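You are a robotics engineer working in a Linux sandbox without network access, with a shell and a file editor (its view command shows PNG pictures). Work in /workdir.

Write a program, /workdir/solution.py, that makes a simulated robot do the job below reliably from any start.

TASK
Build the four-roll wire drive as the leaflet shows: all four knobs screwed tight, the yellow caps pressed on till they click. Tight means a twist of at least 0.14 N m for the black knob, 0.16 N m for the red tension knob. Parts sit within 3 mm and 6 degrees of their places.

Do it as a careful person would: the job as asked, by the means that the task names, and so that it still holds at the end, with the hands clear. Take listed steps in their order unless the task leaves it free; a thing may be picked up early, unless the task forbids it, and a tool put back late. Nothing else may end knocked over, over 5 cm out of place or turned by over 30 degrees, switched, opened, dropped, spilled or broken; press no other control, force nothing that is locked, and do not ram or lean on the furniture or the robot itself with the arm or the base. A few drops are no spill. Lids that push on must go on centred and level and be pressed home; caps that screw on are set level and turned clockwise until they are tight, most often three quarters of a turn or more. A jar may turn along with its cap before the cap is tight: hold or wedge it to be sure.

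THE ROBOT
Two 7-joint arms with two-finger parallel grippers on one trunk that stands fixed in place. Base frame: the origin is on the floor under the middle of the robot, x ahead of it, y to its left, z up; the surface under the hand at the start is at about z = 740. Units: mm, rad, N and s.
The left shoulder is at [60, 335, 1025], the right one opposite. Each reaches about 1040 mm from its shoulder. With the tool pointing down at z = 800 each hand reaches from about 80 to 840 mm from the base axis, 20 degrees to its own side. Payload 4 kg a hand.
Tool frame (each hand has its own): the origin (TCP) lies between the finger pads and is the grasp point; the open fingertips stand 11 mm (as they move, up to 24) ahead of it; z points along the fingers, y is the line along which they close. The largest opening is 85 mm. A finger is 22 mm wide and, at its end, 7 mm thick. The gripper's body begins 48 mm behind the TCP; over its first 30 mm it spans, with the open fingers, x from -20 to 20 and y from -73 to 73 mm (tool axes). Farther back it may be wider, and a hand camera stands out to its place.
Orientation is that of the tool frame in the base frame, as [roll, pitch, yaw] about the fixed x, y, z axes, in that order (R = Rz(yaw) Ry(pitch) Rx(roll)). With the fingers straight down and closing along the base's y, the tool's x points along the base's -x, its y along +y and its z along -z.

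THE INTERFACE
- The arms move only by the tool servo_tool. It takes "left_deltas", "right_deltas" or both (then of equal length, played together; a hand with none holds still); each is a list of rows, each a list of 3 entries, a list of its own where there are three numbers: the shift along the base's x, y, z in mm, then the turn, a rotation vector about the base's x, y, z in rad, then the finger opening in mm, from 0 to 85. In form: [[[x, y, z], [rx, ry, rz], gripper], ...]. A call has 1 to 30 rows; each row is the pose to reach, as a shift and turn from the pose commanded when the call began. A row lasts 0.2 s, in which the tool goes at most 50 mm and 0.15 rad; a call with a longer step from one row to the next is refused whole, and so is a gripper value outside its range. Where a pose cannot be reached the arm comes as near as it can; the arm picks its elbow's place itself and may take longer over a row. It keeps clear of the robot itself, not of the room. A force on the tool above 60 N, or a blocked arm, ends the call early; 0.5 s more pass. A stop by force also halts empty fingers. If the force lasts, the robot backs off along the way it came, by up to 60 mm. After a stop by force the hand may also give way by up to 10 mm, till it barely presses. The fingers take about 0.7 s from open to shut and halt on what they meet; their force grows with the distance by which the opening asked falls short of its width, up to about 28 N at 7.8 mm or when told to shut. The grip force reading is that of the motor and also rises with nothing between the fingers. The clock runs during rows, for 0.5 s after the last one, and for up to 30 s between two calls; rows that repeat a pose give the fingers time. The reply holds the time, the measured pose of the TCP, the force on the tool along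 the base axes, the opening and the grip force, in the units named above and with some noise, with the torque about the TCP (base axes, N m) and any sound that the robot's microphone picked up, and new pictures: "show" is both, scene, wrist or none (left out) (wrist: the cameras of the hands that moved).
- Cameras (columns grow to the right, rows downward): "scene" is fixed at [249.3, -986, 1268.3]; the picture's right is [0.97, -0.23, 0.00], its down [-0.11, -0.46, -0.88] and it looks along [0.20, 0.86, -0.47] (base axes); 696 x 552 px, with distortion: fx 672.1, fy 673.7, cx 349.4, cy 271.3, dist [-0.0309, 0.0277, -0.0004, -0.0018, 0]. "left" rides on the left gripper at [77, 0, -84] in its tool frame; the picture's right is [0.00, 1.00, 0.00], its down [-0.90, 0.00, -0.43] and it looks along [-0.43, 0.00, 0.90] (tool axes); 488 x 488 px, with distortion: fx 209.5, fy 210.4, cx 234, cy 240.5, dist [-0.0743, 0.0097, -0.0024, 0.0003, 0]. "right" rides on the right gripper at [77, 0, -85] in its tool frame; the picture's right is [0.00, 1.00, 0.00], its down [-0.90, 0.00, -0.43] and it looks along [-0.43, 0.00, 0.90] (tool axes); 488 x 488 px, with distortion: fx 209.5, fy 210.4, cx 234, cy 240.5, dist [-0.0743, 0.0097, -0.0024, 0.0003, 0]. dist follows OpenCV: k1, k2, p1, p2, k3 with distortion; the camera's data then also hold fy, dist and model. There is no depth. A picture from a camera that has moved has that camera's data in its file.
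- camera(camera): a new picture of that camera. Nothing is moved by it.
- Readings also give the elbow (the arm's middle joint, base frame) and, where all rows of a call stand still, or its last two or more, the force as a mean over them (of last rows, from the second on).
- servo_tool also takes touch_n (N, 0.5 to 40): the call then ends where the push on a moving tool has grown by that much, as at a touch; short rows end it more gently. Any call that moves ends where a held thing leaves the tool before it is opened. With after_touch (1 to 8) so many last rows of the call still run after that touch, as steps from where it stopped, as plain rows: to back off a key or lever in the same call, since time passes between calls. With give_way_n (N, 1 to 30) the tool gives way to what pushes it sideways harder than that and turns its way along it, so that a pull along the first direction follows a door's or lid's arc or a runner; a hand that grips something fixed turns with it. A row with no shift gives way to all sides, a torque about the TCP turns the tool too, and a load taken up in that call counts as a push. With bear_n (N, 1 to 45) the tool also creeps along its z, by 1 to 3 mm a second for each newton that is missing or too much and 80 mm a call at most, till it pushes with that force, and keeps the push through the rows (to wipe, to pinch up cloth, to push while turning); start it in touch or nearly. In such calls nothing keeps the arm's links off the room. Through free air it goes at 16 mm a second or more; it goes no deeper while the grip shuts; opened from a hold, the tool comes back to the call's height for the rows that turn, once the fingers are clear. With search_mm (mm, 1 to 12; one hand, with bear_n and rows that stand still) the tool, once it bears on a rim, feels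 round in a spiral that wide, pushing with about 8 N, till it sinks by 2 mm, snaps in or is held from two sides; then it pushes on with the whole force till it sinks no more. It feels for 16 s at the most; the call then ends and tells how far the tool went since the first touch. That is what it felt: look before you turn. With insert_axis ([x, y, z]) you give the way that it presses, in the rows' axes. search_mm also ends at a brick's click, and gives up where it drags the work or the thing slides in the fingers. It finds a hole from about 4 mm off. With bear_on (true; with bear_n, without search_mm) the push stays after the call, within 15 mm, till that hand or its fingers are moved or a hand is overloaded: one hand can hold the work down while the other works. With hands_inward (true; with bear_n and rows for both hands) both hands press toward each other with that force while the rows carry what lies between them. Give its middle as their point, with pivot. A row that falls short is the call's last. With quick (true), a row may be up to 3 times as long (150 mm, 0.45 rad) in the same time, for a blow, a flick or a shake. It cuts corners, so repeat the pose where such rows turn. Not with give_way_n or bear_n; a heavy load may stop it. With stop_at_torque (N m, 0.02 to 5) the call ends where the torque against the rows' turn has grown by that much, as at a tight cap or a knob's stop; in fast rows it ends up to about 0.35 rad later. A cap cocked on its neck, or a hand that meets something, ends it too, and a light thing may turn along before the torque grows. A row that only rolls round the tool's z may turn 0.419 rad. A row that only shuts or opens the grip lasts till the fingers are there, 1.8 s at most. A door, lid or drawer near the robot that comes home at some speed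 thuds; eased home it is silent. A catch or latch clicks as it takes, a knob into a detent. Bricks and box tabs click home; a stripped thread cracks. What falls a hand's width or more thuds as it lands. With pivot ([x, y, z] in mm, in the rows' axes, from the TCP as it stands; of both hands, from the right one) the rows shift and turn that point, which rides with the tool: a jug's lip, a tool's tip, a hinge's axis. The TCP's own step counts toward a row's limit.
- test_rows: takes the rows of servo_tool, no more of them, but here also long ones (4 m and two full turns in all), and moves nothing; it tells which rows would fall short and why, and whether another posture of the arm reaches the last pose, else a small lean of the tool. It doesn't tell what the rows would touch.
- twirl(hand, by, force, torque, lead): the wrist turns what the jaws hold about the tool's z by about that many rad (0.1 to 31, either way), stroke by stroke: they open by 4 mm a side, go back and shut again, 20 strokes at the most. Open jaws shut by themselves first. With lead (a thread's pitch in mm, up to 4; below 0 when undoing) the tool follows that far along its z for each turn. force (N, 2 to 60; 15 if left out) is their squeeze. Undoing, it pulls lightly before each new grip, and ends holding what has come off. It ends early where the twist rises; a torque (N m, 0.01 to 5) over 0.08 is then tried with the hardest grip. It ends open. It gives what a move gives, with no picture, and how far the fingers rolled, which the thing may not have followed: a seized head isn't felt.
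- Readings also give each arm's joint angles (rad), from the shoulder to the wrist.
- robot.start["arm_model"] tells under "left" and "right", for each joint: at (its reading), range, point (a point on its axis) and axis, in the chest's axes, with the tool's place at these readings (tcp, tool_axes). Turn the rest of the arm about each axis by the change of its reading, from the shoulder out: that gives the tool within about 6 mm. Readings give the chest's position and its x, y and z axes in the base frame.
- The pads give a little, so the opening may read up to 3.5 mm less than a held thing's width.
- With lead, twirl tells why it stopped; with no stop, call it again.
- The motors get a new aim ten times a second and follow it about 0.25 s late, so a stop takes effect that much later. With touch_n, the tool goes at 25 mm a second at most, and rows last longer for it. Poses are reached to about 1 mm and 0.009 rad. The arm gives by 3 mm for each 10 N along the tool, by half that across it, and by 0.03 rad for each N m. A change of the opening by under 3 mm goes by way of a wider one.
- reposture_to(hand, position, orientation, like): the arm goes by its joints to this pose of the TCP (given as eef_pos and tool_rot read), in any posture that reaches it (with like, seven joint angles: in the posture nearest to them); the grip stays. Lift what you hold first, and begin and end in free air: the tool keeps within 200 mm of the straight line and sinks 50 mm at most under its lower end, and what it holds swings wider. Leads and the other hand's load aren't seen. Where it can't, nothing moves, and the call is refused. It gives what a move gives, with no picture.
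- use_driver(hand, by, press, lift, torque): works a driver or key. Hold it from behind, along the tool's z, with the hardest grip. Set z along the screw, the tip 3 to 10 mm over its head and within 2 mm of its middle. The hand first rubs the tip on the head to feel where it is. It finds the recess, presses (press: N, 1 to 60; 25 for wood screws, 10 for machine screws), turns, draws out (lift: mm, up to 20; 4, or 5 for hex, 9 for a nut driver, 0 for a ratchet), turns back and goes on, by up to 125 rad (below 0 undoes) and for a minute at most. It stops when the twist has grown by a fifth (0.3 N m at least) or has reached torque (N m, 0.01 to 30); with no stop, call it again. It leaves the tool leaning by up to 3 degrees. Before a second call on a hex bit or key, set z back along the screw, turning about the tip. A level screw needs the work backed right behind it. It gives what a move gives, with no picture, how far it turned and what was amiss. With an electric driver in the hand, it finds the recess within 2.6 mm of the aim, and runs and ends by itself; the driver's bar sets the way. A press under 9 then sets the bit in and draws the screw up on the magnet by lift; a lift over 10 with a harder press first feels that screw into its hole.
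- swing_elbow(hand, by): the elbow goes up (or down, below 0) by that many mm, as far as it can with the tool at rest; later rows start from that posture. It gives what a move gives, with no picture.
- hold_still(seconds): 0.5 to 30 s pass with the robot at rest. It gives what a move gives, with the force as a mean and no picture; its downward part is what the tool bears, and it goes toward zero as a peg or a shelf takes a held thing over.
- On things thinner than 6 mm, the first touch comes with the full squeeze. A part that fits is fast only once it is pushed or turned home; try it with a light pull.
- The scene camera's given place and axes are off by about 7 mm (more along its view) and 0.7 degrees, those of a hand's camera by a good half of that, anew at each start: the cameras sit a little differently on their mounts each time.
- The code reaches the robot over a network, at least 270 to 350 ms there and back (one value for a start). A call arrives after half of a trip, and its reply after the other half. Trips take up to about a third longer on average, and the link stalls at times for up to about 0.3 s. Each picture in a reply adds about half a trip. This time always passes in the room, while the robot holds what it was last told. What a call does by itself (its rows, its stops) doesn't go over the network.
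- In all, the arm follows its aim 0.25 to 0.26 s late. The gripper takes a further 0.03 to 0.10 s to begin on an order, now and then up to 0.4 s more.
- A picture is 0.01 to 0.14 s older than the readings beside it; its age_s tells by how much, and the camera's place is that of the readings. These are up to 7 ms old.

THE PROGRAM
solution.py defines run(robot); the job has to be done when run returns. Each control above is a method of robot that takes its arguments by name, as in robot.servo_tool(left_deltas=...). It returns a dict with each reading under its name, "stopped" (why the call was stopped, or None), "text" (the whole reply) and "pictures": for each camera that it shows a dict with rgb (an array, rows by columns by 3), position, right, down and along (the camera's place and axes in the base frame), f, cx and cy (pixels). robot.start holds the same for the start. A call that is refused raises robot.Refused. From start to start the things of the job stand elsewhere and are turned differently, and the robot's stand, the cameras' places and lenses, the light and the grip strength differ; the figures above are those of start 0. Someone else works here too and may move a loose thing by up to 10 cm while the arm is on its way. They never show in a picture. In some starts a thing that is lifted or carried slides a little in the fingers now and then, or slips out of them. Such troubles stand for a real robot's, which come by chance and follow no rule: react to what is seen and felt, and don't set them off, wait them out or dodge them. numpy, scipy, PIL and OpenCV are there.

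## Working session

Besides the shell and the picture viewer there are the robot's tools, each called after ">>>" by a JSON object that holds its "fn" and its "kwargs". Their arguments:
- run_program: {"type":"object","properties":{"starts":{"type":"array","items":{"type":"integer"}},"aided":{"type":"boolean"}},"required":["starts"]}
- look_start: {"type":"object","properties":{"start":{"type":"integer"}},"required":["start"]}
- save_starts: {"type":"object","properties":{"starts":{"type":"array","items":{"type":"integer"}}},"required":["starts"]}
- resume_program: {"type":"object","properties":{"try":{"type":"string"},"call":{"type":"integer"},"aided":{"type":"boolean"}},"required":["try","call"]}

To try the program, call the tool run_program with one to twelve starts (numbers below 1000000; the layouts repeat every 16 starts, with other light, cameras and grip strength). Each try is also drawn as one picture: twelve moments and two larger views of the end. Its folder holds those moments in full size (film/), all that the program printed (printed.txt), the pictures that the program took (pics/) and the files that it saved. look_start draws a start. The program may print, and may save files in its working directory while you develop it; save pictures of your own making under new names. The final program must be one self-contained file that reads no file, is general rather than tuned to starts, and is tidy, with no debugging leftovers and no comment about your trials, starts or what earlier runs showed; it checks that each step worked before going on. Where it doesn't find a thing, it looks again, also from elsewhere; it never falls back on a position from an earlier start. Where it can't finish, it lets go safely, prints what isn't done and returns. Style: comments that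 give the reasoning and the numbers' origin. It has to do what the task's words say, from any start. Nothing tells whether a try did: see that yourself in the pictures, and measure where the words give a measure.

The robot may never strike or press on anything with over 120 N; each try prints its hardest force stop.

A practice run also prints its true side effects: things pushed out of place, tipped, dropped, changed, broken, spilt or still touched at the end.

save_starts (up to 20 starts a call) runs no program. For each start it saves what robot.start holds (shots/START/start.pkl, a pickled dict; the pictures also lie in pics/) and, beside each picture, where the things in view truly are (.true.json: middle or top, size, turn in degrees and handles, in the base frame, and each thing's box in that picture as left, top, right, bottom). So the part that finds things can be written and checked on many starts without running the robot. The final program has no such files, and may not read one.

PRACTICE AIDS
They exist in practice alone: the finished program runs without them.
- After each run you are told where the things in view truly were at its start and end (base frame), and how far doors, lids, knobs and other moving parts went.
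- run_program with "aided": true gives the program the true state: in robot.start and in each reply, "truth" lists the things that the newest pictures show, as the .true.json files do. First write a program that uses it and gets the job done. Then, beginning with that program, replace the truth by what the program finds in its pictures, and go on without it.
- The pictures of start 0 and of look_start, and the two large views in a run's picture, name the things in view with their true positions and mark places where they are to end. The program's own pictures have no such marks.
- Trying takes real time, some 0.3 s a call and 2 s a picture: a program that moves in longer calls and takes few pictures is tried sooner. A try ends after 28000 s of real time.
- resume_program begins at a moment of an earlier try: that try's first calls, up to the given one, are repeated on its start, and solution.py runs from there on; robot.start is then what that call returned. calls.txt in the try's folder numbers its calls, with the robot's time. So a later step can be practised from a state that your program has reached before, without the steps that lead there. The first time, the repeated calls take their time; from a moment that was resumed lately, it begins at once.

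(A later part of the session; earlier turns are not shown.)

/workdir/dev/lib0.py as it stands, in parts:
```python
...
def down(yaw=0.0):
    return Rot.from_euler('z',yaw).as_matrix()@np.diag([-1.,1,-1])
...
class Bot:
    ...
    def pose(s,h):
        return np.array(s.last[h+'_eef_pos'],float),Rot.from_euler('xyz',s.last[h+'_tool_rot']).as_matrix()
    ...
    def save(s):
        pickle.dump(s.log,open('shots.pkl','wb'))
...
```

>>> {"fn": "run_program", "kwargs": {"starts": [0], "aided": true}}

```text
start 0: the program ran to its end; ended at 55 s after 36 calls; force stops 0; side effects: none; picture: runs/002_start0/film.png
truly, at the start (base frame, mm): brass pinion middle [378.0, -41.0, 756.0], turned 178.0 degrees; white wire guide middle [410.0, 99.0, 768.0], turned 102.0 degrees; white gear middle [589.0, 196.0, 756.0], turned 36.0 degrees; grooved drive roll middle [372.0, -144.0, 756.0], turned 147.0 degrees; pressure arm middle [560.0, 310.0, 767.0], turned 71.0 degrees; black pressure roll middle [274.0, 91.0, 751.0], turned -28.0 degrees; brass wire guide middle [372.0, 321.0, 768.0], turned -176.0 degrees; white gear middle [459.0, -495.0, 746.0], turned 171.0 degrees; grooved drive roll middle [546.0, -342.0, 756.0], turned 87.0 degrees; pressure arm middle [572.0, -478.0, 763.0], turned -151.0 degrees; black pressure roll middle [440.0, -397.0, 756.0], turned -8.0 degrees; brass wire guide middle [295.0, -303.0, 768.0], turned 177.0 degrees; black knob middle [300.0, 206.0, 762.0], turned -150.0 degrees; yellow axle cap middle [264.0, -99.0, 748.0], turned -125.0 degrees; red tension knob middle [330.0, 72.0, 773.0], turned 109.0 degrees; black knob middle [272.0, -199.0, 753.0], turned 90.0 degrees
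truly, at the end (base frame, mm): brass pinion middle [378.0, -41.0, 756.0], turned 178.0 degrees; white wire guide middle [410.0, 99.0, 768.0], turned 102.0 degrees; white gear middle [589.0, 196.0, 756.0], turned 36.0 degrees; grooved drive roll middle [372.0, -144.0, 756.0], turned 147.0 degrees; pressure arm middle [560.0, 310.0, 767.0], turned 71.0 degrees; black pressure roll middle [274.0, 91.0, 751.0], turned -28.0 degrees; brass wire guide middle [372.0, 321.0, 768.0], turned -176.0 degrees; white gear middle [459.0, -495.0, 746.0], turned 171.0 degrees; grooved drive roll middle [546.0, -342.0, 756.0], turned 87.0 degrees; pressure arm middle [572.0, -478.0, 763.0], turned -151.0 degrees; black pressure roll middle [440.0, -397.0, 756.0], turned -8.0 degrees; brass wire guide middle [295.0, -303.0, 768.0], turned 177.0 degrees; black knob middle [300.0, 206.0, 762.0], turned -150.0 degrees; yellow axle cap middle [264.0, -99.0, 748.0], turned -125.0 degrees; red tension knob middle [330.0, 72.0, 773.0], turned 109.0 degrees; black knob middle [272.0, -199.0, 753.0], turned 90.0 degrees
0.0, -397.0, 756.0], 'size': [40.0, 40.0, 12.0], 'yaw': -8.0, 'tilt': 0, 'foot_top_z': [750.0, 762.0]}, {'name': 'brass wire guide', 'centre': [295.0, -303.0, 768.0], 'size': [15.0, 13.0, 36.0], 'yaw': 177.0, 'tilt': 0, 'foot_top_z': [750.0, 786.0]}, {'name': 'black knob', 'centre': [300.0, 206.0, 762.0], 'size': [27.0, 27.0, 24.0], 'yaw': -150.0, 'tilt': 0, 'foot_top_z': [750.0, 774.0]}, {'name': 'yellow axle cap', 'centre': [264.0, -99.0, 748.0], 'size': [16.0, 16.0, 16.0], 'yaw': -125.0, 'tilt': 0, 'foot_top_z': [740.0, 756.0]}, {'name': 'red tension knob', 'centre': [330.0, 72.0, 773.0], 'size': [23.0, 23.0, 46.0], 'yaw': 109.0, 'tilt': 0, 'foot_top_z': [750.0, 796.0]}, {'name':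 'black knob', 'centre': [272.0, -199.0, 753.0], 'size': [27.0, 27.0, 24.0], 'yaw': 90.0, 'tilt': 90, 'foot_top_z': [736.0, 770.0]}]
clock: 2.7
left_eef_pos: [382.7, 423.3, 1100.5]
left_tool_rot: [-3.138, 0.004, 3.141]
left_ft_force: [-0.7, -0.2, 0.1]
left_wrist_torque: [0.04, -0.03, 0.0]
left_finger_gap: 85.2
left_finger_force: 0.0
left_joint angles: [-1.41, 0.318, -1.475, 1.6, 0.314, 1.508, 3.063]
left_elbow: [70.1, 455.8, 1428.6]
right_eef_pos: [434.3, -151.5, 1106.0]
right_tool_rot: [3.141, 0.0, -3.142]
right_ft_force: [1.0, 0.4, 0.5]
right_wrist_torque: [-0.01, 0.02, 0.01]
right_finger_gap: 85.1
right_finger_force: 0.1
right_joint angles: [0.038, 0.29, -0.564, 1.37, 0.154, 1.525, 2.552]
right_elbow: [179.6, -331.4, 1431.9]
left joints allow a turn about the tool's z of: [0.698, -6.283]
chest position: [-0.0, 0.2, 1024.9]
chest axes: [[1.0, 0.0, 0.0], [0.0, 1.0, 0.0], [0.0, 0.0, 1.0]]
clock: 12.2
left_eef_pos: [382.2, 422.9, 1100.1]
left_tool_rot: [3.141, 0.0, 3.142]
left_ft_force: [-0.4, 0.9, -0.3]
left_wrist_torque: [0.0, -0.01, -0.03]
left_finger_gap: 85.2
left_finger_force: 0.1
left_joint angles: [-1.401, 0.316, -1.468, 1.6, 0.314, 1.51, 3.06]
left_elbow: [70.8, 456.4, 1429.7]
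right_eef_pos: [557.9, 10.5, 864.5]
right_tool_rot: [3.141, 0.0, -3.142]
right_ft_force: [0.2, -0.4, -0.5]
right_wrist_torque: [0.01, -0.01, 0.0]
right_finger_gap: 85.1
right_finger_force: 0.0
right_joint angles: [0.393, 0.899, -0.449, 1.129, 0.375, 1.19, 2.313]
right_elbow: [366.2, -209.8, 1288.2]
right joints allow a turn about the tool's z of: [6.109, -0.873]
chest position: [-0.0, 0.2, 1024.9]
chest axes: [[1.0, 0.0, 0.0], [0.0, 1.0, 0.0], [0.0, 0.0, 1.0]]
[0.387, 0.473, -0.166, 1.463, 0.08, 1.213, 1.079]
[0.599, 0.459, 0.164, 1.477, -0.084, 1.211, -0.318]
[-0.86182501 -0.0851919   0.5       ]
```

```bash
cd /workdir; ls runs/002_start0 runs/002_start0/pics | head -40; head -20 runs/002_start0/calls.txt; cat > dev/mont.py <<'E'
import sys,pickle,numpy as np,cv2
def mont(ims,out,cols=3,scale=1):
    ims=[cv2.resize(i,None,fx=scale,fy=scale,interpolation=cv2.INTER_CUBIC if scale>1 else cv2.INTER_AREA) if scale!=1 else i for i in ims]
    h=max(i.shape[0] for i in ims); w=max(i.shape[1] for i in ims)
    W=np.zeros((h*((len(ims)+cols-1)//cols),w*cols,3),np.uint8)
    for k,i in enumerate(ims): W[h*(k//cols):h*(k//cols)+i.shape[0],w*(k%cols):w*(k%cols)+i.shape[1]]=i
    cv2.imwrite(out,W[:,:,::-1])
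E
cd dev; python3 - <<'E'
from mont import *
L=pickle.load(open('../runs/002_start0/shots.pkl','rb'))
mont([p['rgb'][::-1,::-1] for p in L[4:]],'../pics/a.png',4,0.75)
mont([p['rgb'][:330] for p in L[:4]],'../pics/b.png',2,1.6)
for t in L[0]['reply'].get('truth',[]): print(t)
E
```

```text
runs/002_start0:
calls.txt
film
film.png
pics
printed.txt
shots.pkl
solution.py

runs/002_start0/pics:
000_left.json
000_left.png
000_right.json
000_right.png
000_scene.json
000_scene.png
003_right.json
003_right.png
006_right.json
006_right.png
008_right.json
008_right.png
011_right.json
011_right.png
019_right.json
019_right.png
021_right.json
021_right.png
024_right.json
024_right.png
026_right.json
026_right.png
029_right.json
029_right.png
031_right.json
031_right.png
033_right.json
033_right.png
036_right.json
036_right.png
1 2.7 s servo_tool
2 4.8 s servo_tool
3 5.2 s camera
4 7.1 s servo_tool
5 7.5 s camera
6 9.4 s servo_tool
7 9.8 s camera
8 12.2 s servo_tool
9 12.7 s camera
10 15.4 s servo_tool
11 18.7 s servo_tool
12 22.8 s servo_tool
13 25.7 s servo_tool
14 28.2 s servo_tool
15 28.6 s camera
16 30.5 s servo_tool
17 30.9 s camera
18 32.8 s servo_tool
19 33.2 s camera
20 35.0 s servo_tool
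{'name': 'brass pinion', 'centre': [378.0, -41.0, 756.0], 'size': [41.0, 41.0, 12.0], 'yaw': 178.0, 'tilt': 0, 'foot_top_z': [750.0, 762.0]}
{'name': 'white wire guide', 'centre': [410.0, 99.0, 768.0], 'size': [24.0, 13.0, 36.0], 'yaw': 102.0, 'tilt': 0, 'foot_top_z': [750.0, 786.0]}
{'name': 'white gear', 'centre': [589.0, 196.0, 756.0], 'size': [51.0, 51.0, 12.0], 'yaw': 36.0, 'tilt': 0, 'foot_top_z': [750.0, 762.0]}
{'name': 'grooved drive roll', 'centre': [372.0, -144.0, 756.0], 'size': [40.0, 40.0, 12.0], 'yaw': 147.0, 'tilt': 0, 'foot_top_z': [750.0, 762.0]}
{'name': 'pressure arm', 'centre': [560.0, 310.0, 767.0], 'size': [112.0, 19.0, 34.0], 'yaw': 71.0, 'tilt': 0, 'foot_top_z': [750.0, 784.0]}
{'name': 'black pressure roll', 'centre': [274.0, 91.0, 751.0], 'size': [40.0, 40.0, 12.0], 'yaw': -28.0, 'tilt': 17, 'foot_top_z': [738.0, 765.0]}
{'name': 'brass wire guide', 'centre': [372.0, 321.0, 768.0], 'size': [15.0, 13.0, 36.0], 'yaw': -176.0, 'tilt': 0, 'foot_top_z': [750.0, 786.0]}
{'name': 'white gear', 'centre': [459.0, -495.0, 746.0], 'size': [51.0, 51.0, 12.0], 'yaw': 171.0, 'tilt': 0, 'foot_top_z': [740.0, 752.0]}
{'name': 'grooved drive roll', 'centre': [546.0, -342.0, 756.0], 'size': [40.0, 40.0, 12.0], 'yaw': 87.0, 'tilt': 0, 'foot_top_z': [750.0, 762.0]}
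{'name': 'pressure arm', 'centre': [572.0, -478.0, 763.0], 'size': [112.0, 19.0, 34.0], 'yaw': -151.0, 'tilt': 9, 'foot_top_z': [740.0, 785.0]}
{'name': 'black pressure roll', 'centre': [440.0, -397.0, 756.0], 'size': [40.0, 40.0, 12.0], 'yaw': -8.0, 'tilt': 0, 'foot_top_z': [750.0, 762.0]}
{'name': 'brass wire guide', 'centre': [295.0, -303.0, 768.0], 'size': [15.0, 13.0, 36.0], 'yaw': 177.0, 'tilt': 0, 'foot_top_z': [750.0, 786.0]}
{'name': 'black knob', 'centre': [300.0, 206.0, 762.0], 'size': [27.0, 27.0, 24.0], 'yaw': -150.0, 'tilt': 0, 'foot_top_z': [750.0, 774.0]}
{'name': 'yellow axle cap', 'centre': [264.0, -99.0, 748.0], 'size': [16.0, 16.0, 16.0], 'yaw': -125.0, 'tilt': 0, 'foot_top_z': [740.0, 756.0]}
{'name': 'red tension knob', 'centre': [330.0, 72.0, 773.0], 'size': [23.0, 23.0, 46.0], 'yaw': 109.0, 'tilt': 0, 'foot_top_z': [750.0, 796.0]}
{'name': 'black knob', 'centre': [272.0, -199.0, 753.0], 'size': [27.0, 27.0, 24.0], 'yaw': 90.0, 'tilt': 90, 'foot_top_z': [736.0, 770.0]}
```

View /workdir/pics/a.png

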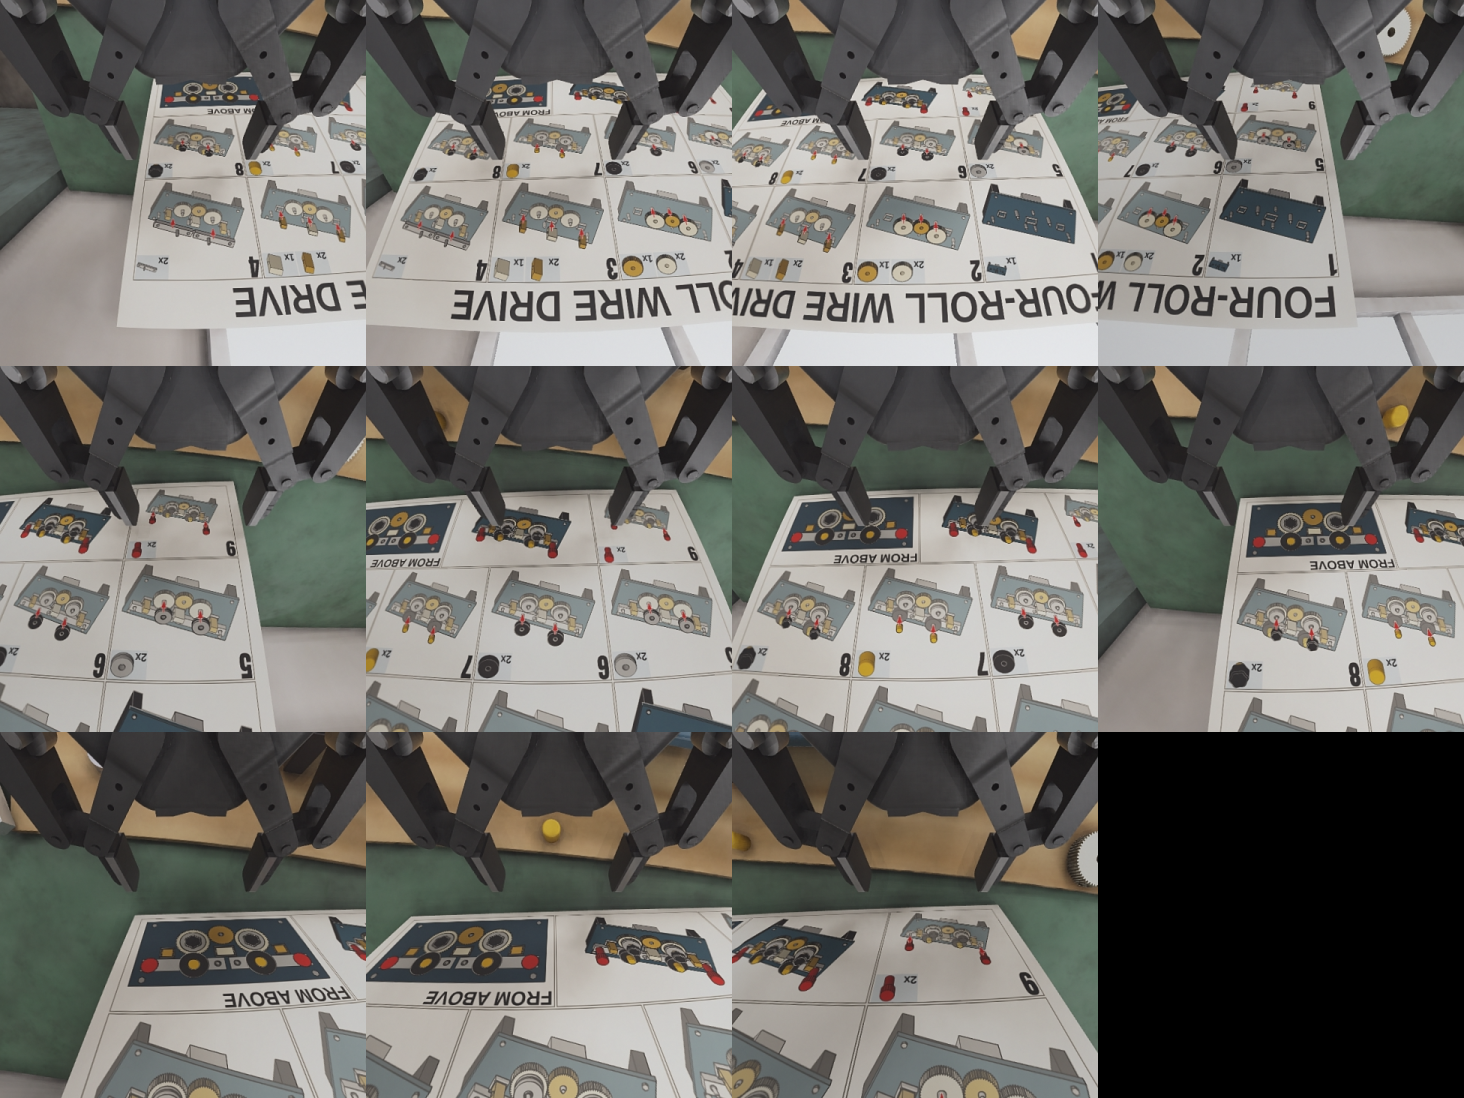

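View /workdir/pics/b.png

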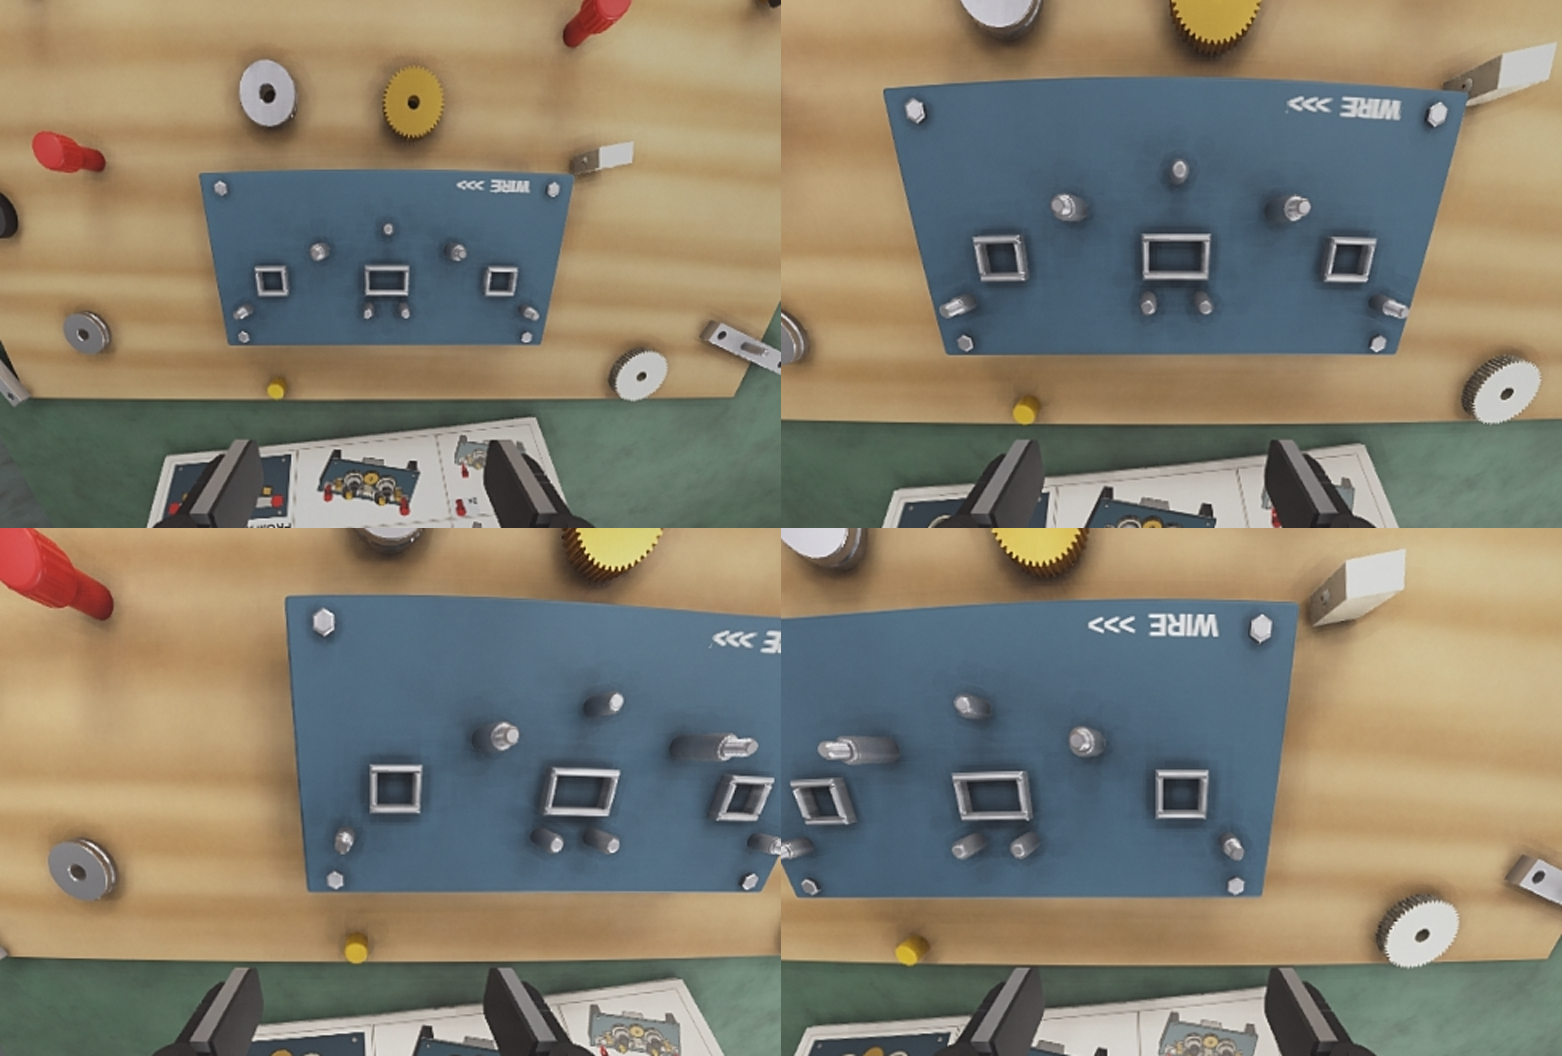

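```bash
cd /workdir/dev; python3 - <<'E'
from mont import *
L=pickle.load(open('../runs/002_start0/shots.pkl','rb'))
a=L[4]['rgb'][235:385,170:488]; b=L[12]['rgb'][235:385,170:488]; c=L[13]['rgb'][225:375,170:488]; d=L[11]['rgb'][275:435,170:488]; e=L[8]['rgb'][255:425,20:338]; f=L[6]['rgb'][235:385,170:488]
mont([f,a,e,d,c,b],'../pics/a.png',2,2.4)
E
```

```text
(no output)
```

View /workdir/pics/a.png

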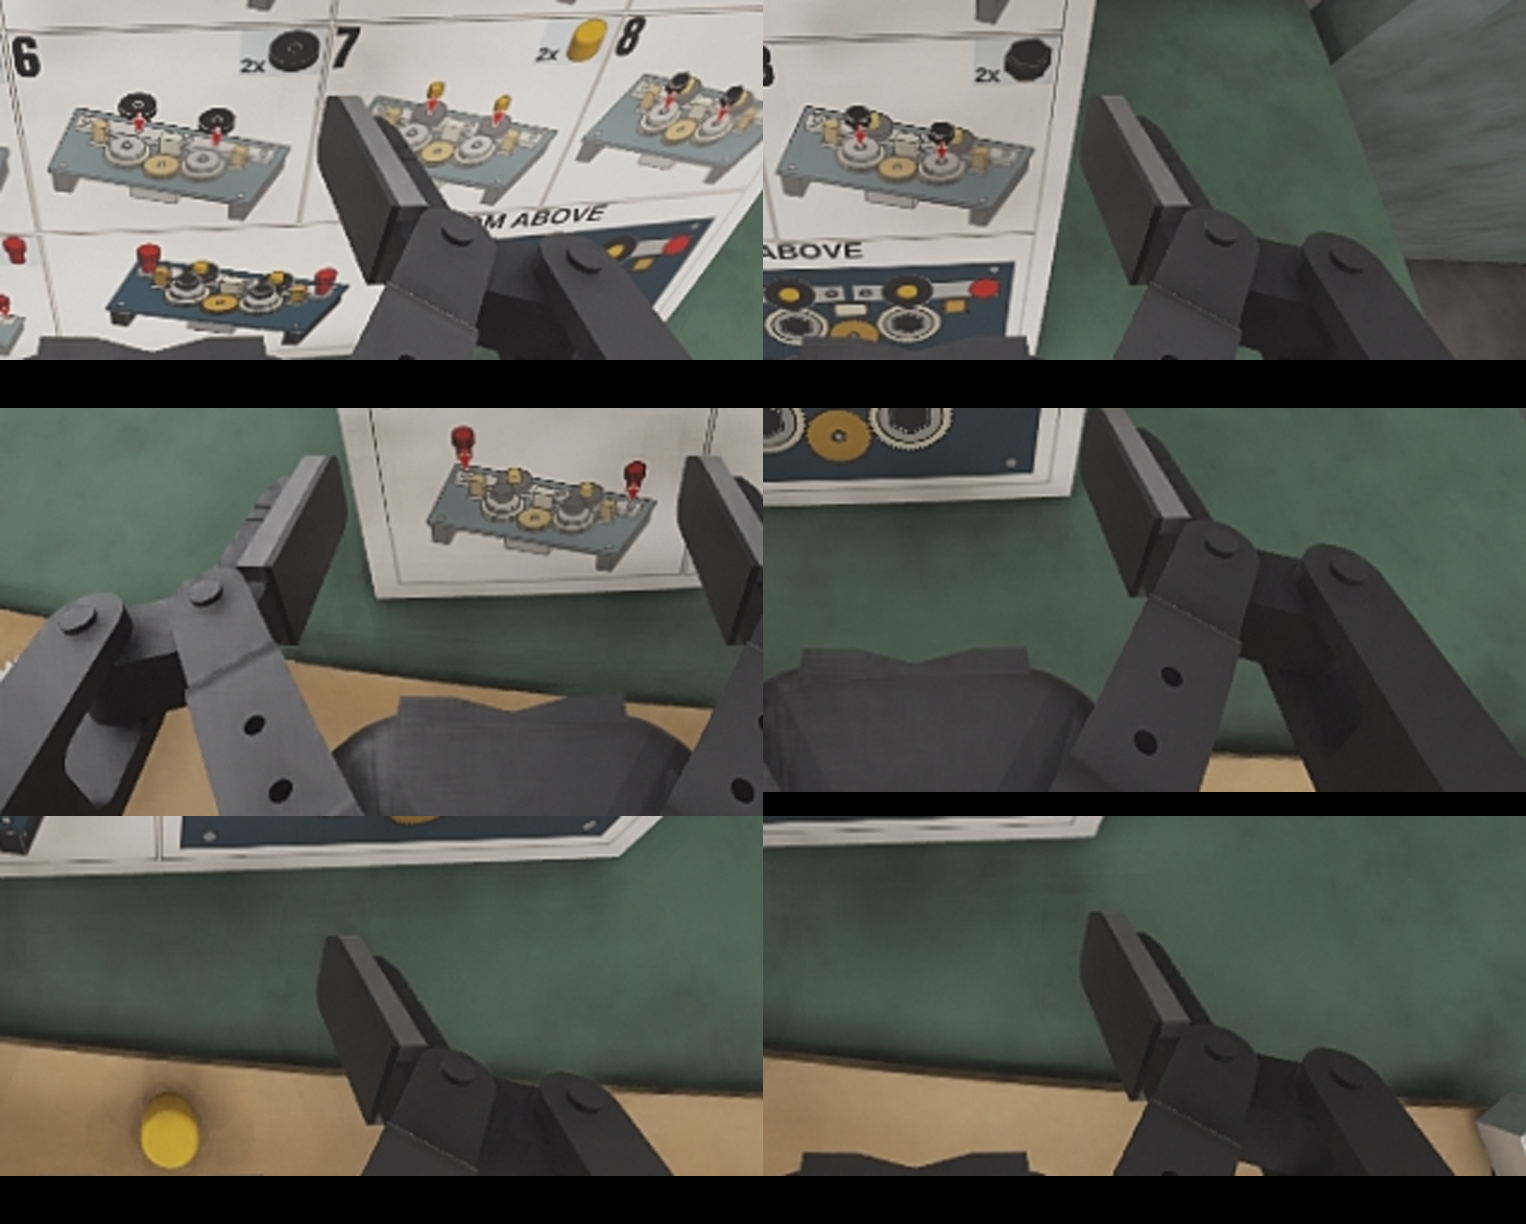

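```bash
cd /workdir/dev; python3 - <<'E'
from mont import *
L=pickle.load(open('../runs/002_start0/shots.pkl','rb'))
mont([L[4]['rgb'][105:255,20:338],L[6]['rgb'][105:255,20:338],L[12]['rgb'][110:260,20:338],L[13]['rgb'][110:260,0:318]],'../pics/a.png',2,2.4)
E
```

```text
(no output)
```

View /workdir/pics/a.png

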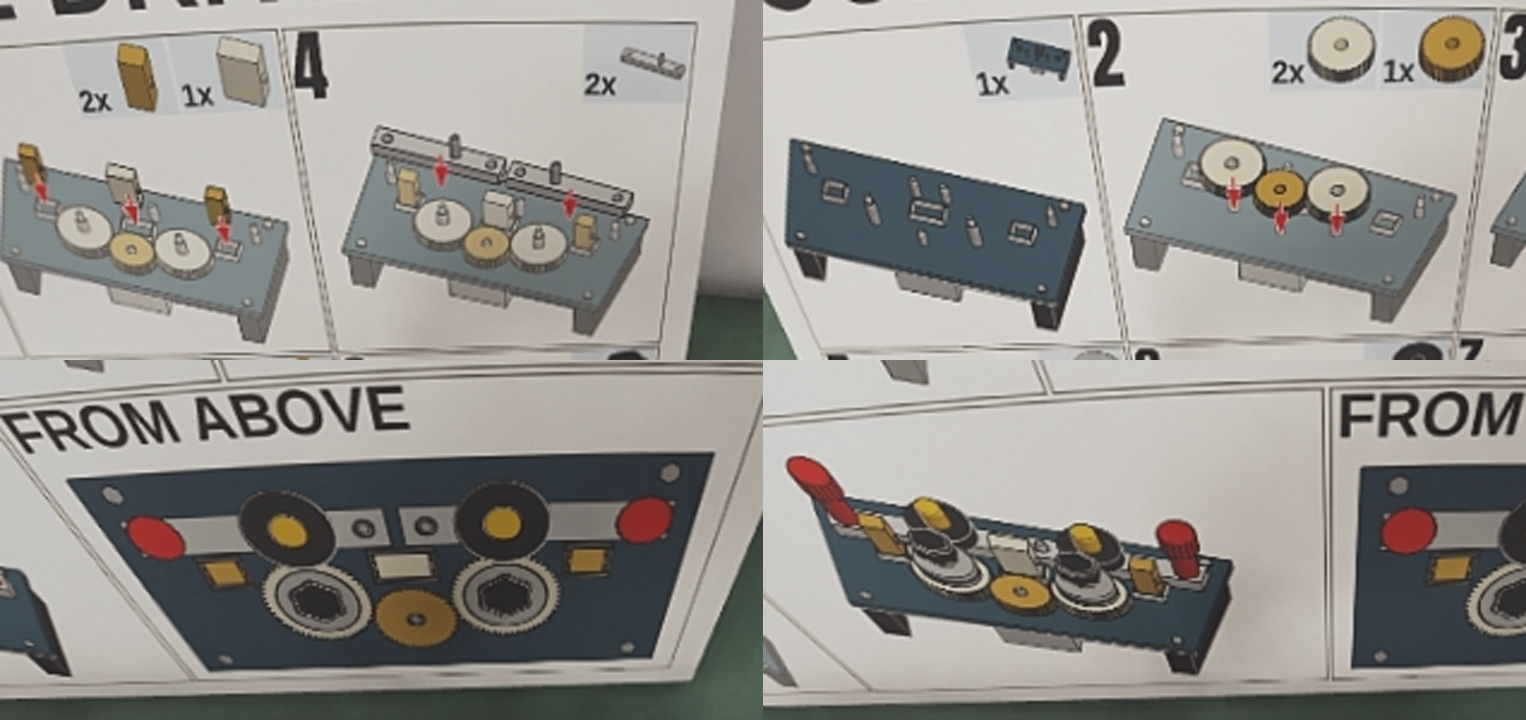

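```bash
cd /workdir
cat > dev/ex2.py <<'E'
class Bot2(Bot):
    def __init__(s,r):
        super().__init__(r); s.cmd={h:s.pose(h) for h in ('left','right')}
    def move(s,h,p=None,R=None,g=None,v=40,w=0.13,hold=0,**k):
        p0,R0=s.cmd[h]
        if g is not None: s.grip[h]=g
        p=p0 if p is None else np.asarray(p,float); R=R0 if R is None else R
        d=p-p0; rv=Rot.from_matrix(R@R0.T).as_rotvec()
        n=int(max(1,np.ceil(np.linalg.norm(d)/v),np.ceil(np.linalg.norm(rv)/w)))
        rows=[[(d*i/n).tolist(),(rv*i/n).tolist(),s.grip[h]] for i in range(1,n+1)]
        rows+=[rows[-1]]*hold
        r=s.rows(h,rows,**k); s.cmd[h]=(p,R); s.err(h); return r
    def err(s,h):
        p,R=s.cmd[h]; q,Q=s.pose(h)
        print(s.last['clock'],h,p.round(0),'err',(q-p).round(1),(Rot.from_matrix(Q@R.T).as_rotvec()*1000).round(0),s.last[h+'_joint angles'])
    def shot(s,c,tag=''):
        p=super().shot(c,tag)
        if c+'_eef_pos' in p['reply']: s.last=p['reply']; s.err(c)
        return p
def tilt(yaw,pitch,roll=0): return Rot.from_euler('ZYX',[yaw,-pitch,roll]).as_matrix()@down(0)
def run(robot):
    b=Bot2(robot); h='right'
    b.move('left',[420,400,1100],down(-0.5))
    def view(t,yaw,pitch,dist,tag,roll=0,off=0.1):
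        R=tilt(yaw,pitch,roll); cam=np.array(t,float)-R@np.array([-np.sin(off),0,np.cos(off)])*dist
        b.move(h,cam-R@np.array([77,0,-85.]),R,hold=2); b.shot(h,tag)
    c=[485,-68,800]
    view(c,0,0,200,'p')
    print(b.log[-1]['reply'].keys())
    view(c,0,0,170,'p',roll=0.4); view(c,0,0,170,'p',roll=-0.4)
    view(c,-0.8,0,170,'p'); view(c,-1.57,0,170,'p'); view(c,-2.4,0,170,'p'); view(c,-3.1,0,170,'p'); view(c,-3.1,-0.4,190,'p')
    view(c,-1.57,0,170,'p'); view(c,0,0.5,150,'p')
    for y in (-170,-110,-68,-25,30): view([500,y,810],0,0.9,75,'pc')
    for y in (30,-68,-170): view([525,y,812],0,0.9,70,'pc')
    view([480,-110,815],0,1.2,65,'pc')
    view(c,0,0.5,200,'p')
    for t,n in (([546,-342,756],'roll'),([440,-397,756],'proll'),([459,-495,746],'gear'),([572,-478,763],'arm')):
        view(t,-0.2,0.3,150,n); view(t,-0.2,0.7,75,n);view(t,-0.2,0,135,n)
    t=[405,-280,775]
    view(t,0,0,140,'red'); view(t,0,0.9,85,'red'); view(t,-0.6,0.9,85,'red')
    t=[295,-303,768]
    view(t,-0.6,0,150,'guide'); view(t,-0.6,0.6,80,'guide')
    t=[272,-199,753]
    view(t,-0.6,0,150,'knob');view(t,0,0.4,90,'knob'); view(t,-1.57,0,135,'knob');view(t,-1.57,0.6,85,'knob');view(t,-3.0,0.6,100,'knob');
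    t=[264,-99,748]
    view(t,-3.0,0.6,80,'cap')
    b.move(h,[400,-250,950],down(-1.5))
    for g in (51,40,25,14,0):
        b.move(h,g=g,hold=1); b.shot(h,f'g{g}'); print(b.last['right_finger_gap'],b.last['right_finger_force'])
    b.save()
E
cat dev/lib0.py dev/ex2.py > solution.py
```

```text
(no output)
```

>>> {"fn": "run_program", "kwargs": {"starts": [0], "aided": true}}

```text
start 0: the program ran to its end; ended at 159 s after 98 calls; force stops 0; side effects: none; picture: runs/003_start0/film.png
truly, at the start (base frame, mm): brass pinion middle [378.0, -41.0, 756.0], turned 178.0 degrees; white wire guide middle [410.0, 99.0, 768.0], turned 102.0 degrees; white gear middle [589.0, 196.0, 756.0], turned 36.0 degrees; grooved drive roll middle [372.0, -144.0, 756.0], turned 147.0 degrees; pressure arm middle [560.0, 310.0, 767.0], turned 71.0 degrees; black pressure roll middle [274.0, 91.0, 751.0], turned -28.0 degrees; brass wire guide middle [372.0, 321.0, 768.0], turned -176.0 degrees; white gear middle [459.0, -495.0, 746.0], turned 171.0 degrees; grooved drive roll middle [546.0, -342.0, 756.0], turned 87.0 degrees; pressure arm middle [572.0, -478.0, 763.0], turned -151.0 degrees; black pressure roll middle [440.0, -397.0, 756.0], turned -8.0 degrees; brass wire guide middle [295.0, -303.0, 768.0], turned 177.0 degrees; black knob middle [300.0, 206.0, 762.0], turned -150.0 degrees; yellow axle cap middle [264.0, -99.0, 748.0], turned -125.0 degrees; red tension knob middle [330.0, 72.0, 773.0], turned 109.0 degrees; black knob middle [272.0, -199.0, 753.0], turned 90.0 degrees
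truly, at the end (base frame, mm): brass pinion middle [378.0, -41.0, 756.0], turned 178.0 degrees; white wire guide middle [410.0, 99.0, 768.0], turned 102.0 degrees; white gear middle [589.0, 196.0, 756.0], turned 36.0 degrees; grooved drive roll middle [372.0, -144.0, 756.0], turned 147.0 degrees; pressure arm middle [560.0, 310.0, 767.0], turned 71.0 degrees; black pressure roll middle [274.0, 91.0, 751.0], turned -28.0 degrees; brass wire guide middle [372.0, 321.0, 768.0], turned -176.0 degrees; white gear middle [459.0, -495.0, 746.0], turned 171.0 degrees; grooved drive roll middle [546.0, -342.0, 756.0], turned 87.0 degrees; pressure arm middle [572.0, -478.0, 763.0], turned -151.0 degrees; black pressure roll middle [440.0, -397.0, 756.0], turned -8.0 degrees; brass wire guide middle [295.0, -303.0, 768.0], turned 177.0 degrees; black knob middle [300.0, 206.0, 762.0], turned -150.0 degrees; yellow axle cap middle [264.0, -99.0, 748.0], turned -125.0 degrees; red tension knob middle [330.0, 72.0, 773.0], turned 109.0 degrees; black knob middle [272.0, -199.0, 753.0], turned 90.0 degrees
79, 0.834, 0.735, 1.691, 2.454, -0.892, 0.742]
98.2 right [ 611. -486.  843.] err [ 0.6 -0.2  2.1] [-3.  3.  0.] [0.143, 0.735, 0.695, 1.698, 2.32, -0.682, 0.757]
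101.8 right [ 631. -490.  800.] err [-0.9  0.3  1.7] [ 1. -0.  0.] [-0.829, 0.932, -0.775, 2.025, 2.351, 0.557, 1.185]
106.0 right [ 634. -491.  812.] err [-0.5 -0.4 -0.1] [-0.  2. -1.] [0.091, 0.998, 0.78, 1.246, 2.445, -1.168, 0.517]
109.3 right [ 468. -280.  829.] err [-0.8 -0.2 -0.2] [ 2. -4. -2.] [0.661, 0.644, 0.794, 1.96, 2.503, -0.805, 0.496]
113.5 right [ 448. -280.  828.] err [6.6 0.4 0.5] [  2. 315.  -2.] [-0.346, 0.623, -0.771, 2.529, 2.274, 0.716, 0.705]
116.3 right [ 440. -304.  828.] err [ 6.4  0.  -0.7] [177. 257.   0.] [-0.063, 0.642, -0.712, 2.393, 1.689, 0.918, 0.48]
119.8 right [ 346. -338.  832.] err [7.  0.3 0.6] [178. 258.   1.] [-0.918, 0.925, -1.223, 2.028, 0.709, 1.1, 1.864]
123.1 right [ 345. -337.  803.] err [7.  0.9 0.6] [181. 263.  -0.] [-0.499, 0.635, -0.951, 2.527, 1.58, 0.723, 0.737]
126.2 right [ 323. -234.  817.] err [ 7.5 -0.7  0.8] [182. 263.  -1.] [-0.667, 0.977, -1.267, 2.119, 0.787, 0.984, 1.492]
129.2 right [ 333. -199.  784.] err [ 7.7 -1.3  1. ] [  4. 316.  -1.] [-0.291, 0.852, -1.126, 2.346, 1.339, 0.822, 1.318]
134.4 right [ 272. -263.  802.] err [ 7.9 -0.9  1.7] [313.   2.  -0.] [-0.988, 1.068, -1.468, 2.532, 1.295, 0.798, 0.136]
137.2 right [ 272. -256.  791.] err [ 7.5 -0.9 -0.3] [316.  -1.   0.] [-0.164, 0.937, -1.22, 2.391, 1.18, 1.161, -0.382]
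141.2 right [ 225. -206.  803.] err [7.3 0.9 0.3] [  46. -316.   -2.] [-0.258, 0.801, -1.091, 2.321, 0.763, 0.815, -1.271]
143.8 right [ 205. -107.  783.] err [6.2 3.2 1.5] [  44. -314.   -0.] [0.101, 0.883, -1.026, 2.197, 0.775, 0.775, -1.513]
147.8 right [ 400. -250.  950.] err [ 7.3 -0.7  1.4] [311.  21.  -2.] [-0.881, 1.143, -1.885, 1.937, 0.911, 1.408, 0.489]
149.5 right [ 400. -250.  950.] err [ 6.4 -0.6  1.4] [313.  21.   1.] [-0.883, 1.145, -1.887, 1.941, 0.911, 1.405, 0.489]
51.3 0.1
151.6 right [ 400. -250.  950.] err [ 6.4 -0.6  1.4] [313.  21.   1.] [-0.883, 1.145, -1.887, 1.941, 0.911, 1.405, 0.489]
40.4 0.0
153.7 right [ 400. -250.  950.] err [ 6.4 -0.6  1.4] [313.  21.   1.] [-0.883, 1.145, -1.887, 1.941, 0.911, 1.405, 0.489]
24.9 0.1
155.7 right [ 400. -250.  950.] err [ 6.4 -0.6  1.4] [313.  21.   1.] [-0.883, 1.145, -1.887, 1.941, 0.911, 1.405, 0.489]
14.1 0.0
157.8 right [ 400. -250.  950.] err [ 6.4 -0.6  1.4] [313.  21.   1.] [-0.883, 1.145, -1.887, 1.941, 0.911, 1.405, 0.489]
0.1 21.3
```

```bash
cd /workdir; ls runs; head -60 runs/003_start0/printed.txt | cut -c1-200
```

```text
002_start0
003_start0
3.1 left [ 420.  400. 1100.] err [ 1.7 -0.1 -1.2] [ 3. -2.  0.] [-1.112, 0.7, -1.777, 1.52, 0.698, 1.742, 3.056]
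5.6 right [542. -68. 914.] err [-2.8  0.1  0.4] [1. 0. 2.] [0.236, 0.726, -0.49, 1.319, 0.344, 1.18, 2.391]
dict_keys(['stopped', 'text', 'taken', 'truth'])
8.4 right [ 545. -101.  878.] err [-1.8 -0.9 -0.4] [-2. -3.  4.] [-0.208, 0.771, -0.723, 1.599, 0.147, 0.782, 2.724]
11.7 right [545. -35. 878.] err [-0.2 -0.1  0.1] [-2.  2.  2.] [0.595, 0.974, -0.281, 0.955, 0.51, 1.548, 2.26]
15.0 right [ 527. -111.  884.] err [-1.2 -0.5  1.6] [-1.  1.  1.] [0.272, 0.656, -0.274, 1.492, 0.195, 1.021, 1.747]
18.0 right [ 485. -128.  884.] err [-0.7 -1.3  0.6] [2. 4. 2.] [0.396, 0.552, -0.061, 1.667, 0.037, 0.927, 1.103]
21.4 right [ 441. -109.  884.] err [-1.  -0.9 -0.8] [ 2. -2.  3.] [0.62, 0.49, 0.138, 1.785, -0.086, 0.867, 0.304]
24.4 right [425. -70. 884.] err [ 0.1  0.6 -0.5] [ 4. -2.  2.] [0.826, 0.513, 0.305, 1.761, -0.194, 0.894, -0.391]
27.1 right [391. -72. 873.] err [-0.6  0.1 -0.7] [ 3. -2.  2.] [1.349, 0.407, 0.62, 2.194, 0.127, 0.314, -0.876]
31.6 right [ 485. -128.  884.] err [ 0.8 -0.9  0. ] [ 0. -2.  2.] [0.297, 0.564, -0.215, 1.663, 0.143, 0.929, 1.011]
36.0 right [509. -68. 886.] err [-1.   0.2 -0.1] [-3.  1. -5.] [0.532, 0.503, -0.257, 1.946, 1.005, 0.545, 1.56]
39.7 right [ 551. -170.  858.] err [-2.1 -1.3 -0.5] [-1. -2.  4.] [0.442, 0.656, -0.169, 2.363, 2.445, 0.859, 0.208]
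42.0 right [ 551. -110.  858.] err [-1.9  0.3  1.1] [-2. -2.  3.] [0.599, 0.674, -0.171, 2.243, 2.213, 0.822, 0.323]
44.3 right [551. -68. 858.] err [-0.1  0.2  0.1] [-1. -2.  4.] [0.684, 0.7, -0.171, 2.145, 2.072, 0.81, 0.414]
46.7 right [551. -25. 858.] err [-0.8  1.6 -0.3] [-1. -2.  4.] [0.764, 0.731, -0.176, 2.037, 1.929, 0.812, 0.518]
49.0 right [551.  30. 858.] err [-0.6 -0.5  1.4] [-2. -2.  3.] [0.838, 0.775, -0.187, 1.89, 1.768, 0.827, 0.658]
51.2 right [581.  30. 857.] err [-1.7  0.1  0.3] [-1. -2.  4.] [0.799, 0.796, -0.173, 1.833, 1.777, 0.789, 0.707]
53.7 right [581. -68. 857.] err [ 0.9 -1.   0.8] [-1. -2.  4.] [0.637, 0.716, -0.157, 2.079, 2.091, 0.759, 0.464]
56.1 right [ 581. -170.  857.] err [ 0.8 -4.   2.5] [-1. -2.  4.] [0.389, 0.661, -0.157, 2.279, 2.466, 0.784, 0.262]
58.5 right [ 524. -110.  873.] err [-1.2 -0.5  2. ] [-2. -1.  0.] [0.859, 0.862, -0.049, 2.402, 2.272, 1.309, -0.073]
62.2 right [480. -68. 927.] err [-1.1  0.1  1.4] [-1. -3.  1.] [0.382, 0.419, -0.515, 1.958, 0.984, 0.695, 1.573]
65.7 right [ 585. -350.  836.] err [ 0.5  1.  -3.7] [-3.  2.  1.] [-0.358, 0.677, -0.532, 1.841, 0.834, 0.543, 2.224]
69.6 right [ 605. -354.  793.] err [ 0.4 -0.3 -0.7] [3. 3. 4.] [0.684, 0.963, 0.958, 2.21, 0.749, -0.672, 1.868]
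74.1 right [ 608. -355.  805.] err [-0.1 -0.2 -1.3] [-2.  4. -1.] [-0.431, 0.958, -0.742, 1.421, 0.696, 1.038, 2.485]
76.8 right [ 479. -405.  836.] err [-1.8 -0.3 -0.5] [-1.  2.  1.] [-0.623, 0.527, -0.604, 2.173, 0.998, 0.374, 2.155]
81.0 right [ 499. -409.  793.] err [-0.3 -0.5  0.9] [ 1. -0. -2.] [-0.721, 0.913, -0.791, 2.501, 2.576, 0.983, 0.73]
85.1 right [ 502. -410.  805.] err [-0.2  1.  -0.1] [4. 1. 4.] [-0.717, 0.848, -0.869, 1.799, 0.815, 0.899, 2.414]
87.6 right [ 498. -503.  826.] err [-2.1 -3.   1.1] [-3.  1.  1.] [-0.983, 0.696, -0.808, 2.026, 1.056, 0.501, 2.396]
91.3 right [ 518. -507.  783.] err [-1.4 -0.9 -0. ] [-1. -2. -5.] [-0.113, 0.801, 0.513, 2.381, 0.632, -0.838, 2.655]
95.7 right [ 521. -508.  795.] err [-0.8  0.4 -0.1] [-4. -1. -1.] [0.079, 0.834, 0.735, 1.691, 2.454, -0.892, 0.742]
98.2 right [ 611. -486.  843.] err [ 0.6 -0.2  2.1] [-3.  3.  0.] [0.143, 0.735, 0.695, 1.698, 2.32, -0.682, 0.757]
101.8 right [ 631. -490.  800.] err [-0.9  0.3  1.7] [ 1. -0.  0.] [-0.829, 0.932, -0.775, 2.025, 2.351, 0.557, 1.185]
106.0 right [ 634. -491.  812.] err [-0.5 -0.4 -0.1] [-0.  2. -1.] [0.091, 0.998, 0.78, 1.246, 2.445, -1.168, 0.517]
109.3 right [ 468. -280.  829.] err [-0.8 -0.2 -0.2] [ 2. -4. -2.] [0.661, 0.644, 0.794, 1.96, 2.503, -0.805, 0.496]
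113.5 right [ 448. -280.  828.] err [6.6 0.4 0.5] [  2. 315.  -2.] [-0.346, 0.623, -0.771, 2.529, 2.274, 0.716, 0.705]
116.3 right [ 440. -304.  828.] err [ 6.4  0.  -0.7] [177. 257.   0.] [-0.063, 0.642, -0.712, 2.393, 1.689, 0.918, 0.48]
119.8 right [ 346. -338.  832.] err [7.  0.3 0.6] [178. 258.   1.] [-0.918, 0.925, -1.223, 2.028, 0.709, 1.1, 1.864]
123.1 right [ 345. -337.  803.] err [7.  0.9 0.6] [181. 263.  -0.] [-0.499, 0.635, -0.951, 2.527, 1.58, 0.723, 0.737]
126.2 right [ 323. -234.  817.] err [ 7.5 -0.7  0.8] [182. 263.  -1.] [-0.667, 0.977, -1.267, 2.119, 0.787, 0.984, 1.492]
129.2 right [ 333. -199.  784.] err [ 7.7 -1.3  1. ] [  4. 316.  -1.] [-0.291, 0.852, -1.126, 2.346, 1.339, 0.822, 1.318]
134.4 right [ 272. -263.  802.] err [ 7.9 -0.9  1.7] [313.   2.  -0.] [-0.988, 1.068, -1.468, 2.532, 1.295, 0.798, 0.136]
137.2 right [ 272. -256.  791.] err [ 7.5 -0.9 -0.3] [316.  -1.   0.] [-0.164, 0.937, -1.22, 2.391, 1.18, 1.161, -0.382]
141.2 right [ 225. -206.  803.] err [7.3 0.9 0.3] [  46. -316.   -2.] [-0.258, 0.801, -1.091, 2.321, 0.763, 0.815, -1.271]
143.8 right [ 205. -107.  783.] err [6.2 3.2 1.5] [  44. -314.   -0.] [0.101, 0.883, -1.026, 2.197, 0.775, 0.775, -1.513]
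147.8 right [ 400. -250.  950.] err [ 7.3 -0.7  1.4] [311.  21.  -2.] [-0.881, 1.143, -1.885, 1.937, 0.911, 1.408, 0.489]
149.5 right [ 400. -250.  950.] err [ 6.4 -0.6  1.4] [313.  21.   1.] [-0.883, 1.145, -1.887, 1.941, 0.911, 1.405, 0.489]
51.3 0.1
151.6 right [ 400. -250.  950.] err [ 6.4 -0.6  1.4] [313.  21.   1.] [-0.883, 1.145, -1.887, 1.941, 0.911, 1.405, 0.489]
40.4 0.0
153.7 right [ 400. -250.  950.] err [ 6.4 -0.6  1.4] [313.  21.   1.] [-0.883, 1.145, -1.887, 1.941, 0.911, 1.405, 0.489]
24.9 0.1
155.7 right [ 400. -250.  950.] err [ 6.4 -0.6  1.4] [313.  21.   1.] [-0.883, 1.145, -1.887, 1.941, 0.911, 1.405, 0.489]
14.1 0.0
157.8 right [ 400. -250.  950.] err [ 6.4 -0.6  1.4] [313.  21.   1.] [-0.883, 1.145, -1.887, 1.941, 0.911, 1.405, 0.489]
0.1 21.3
```

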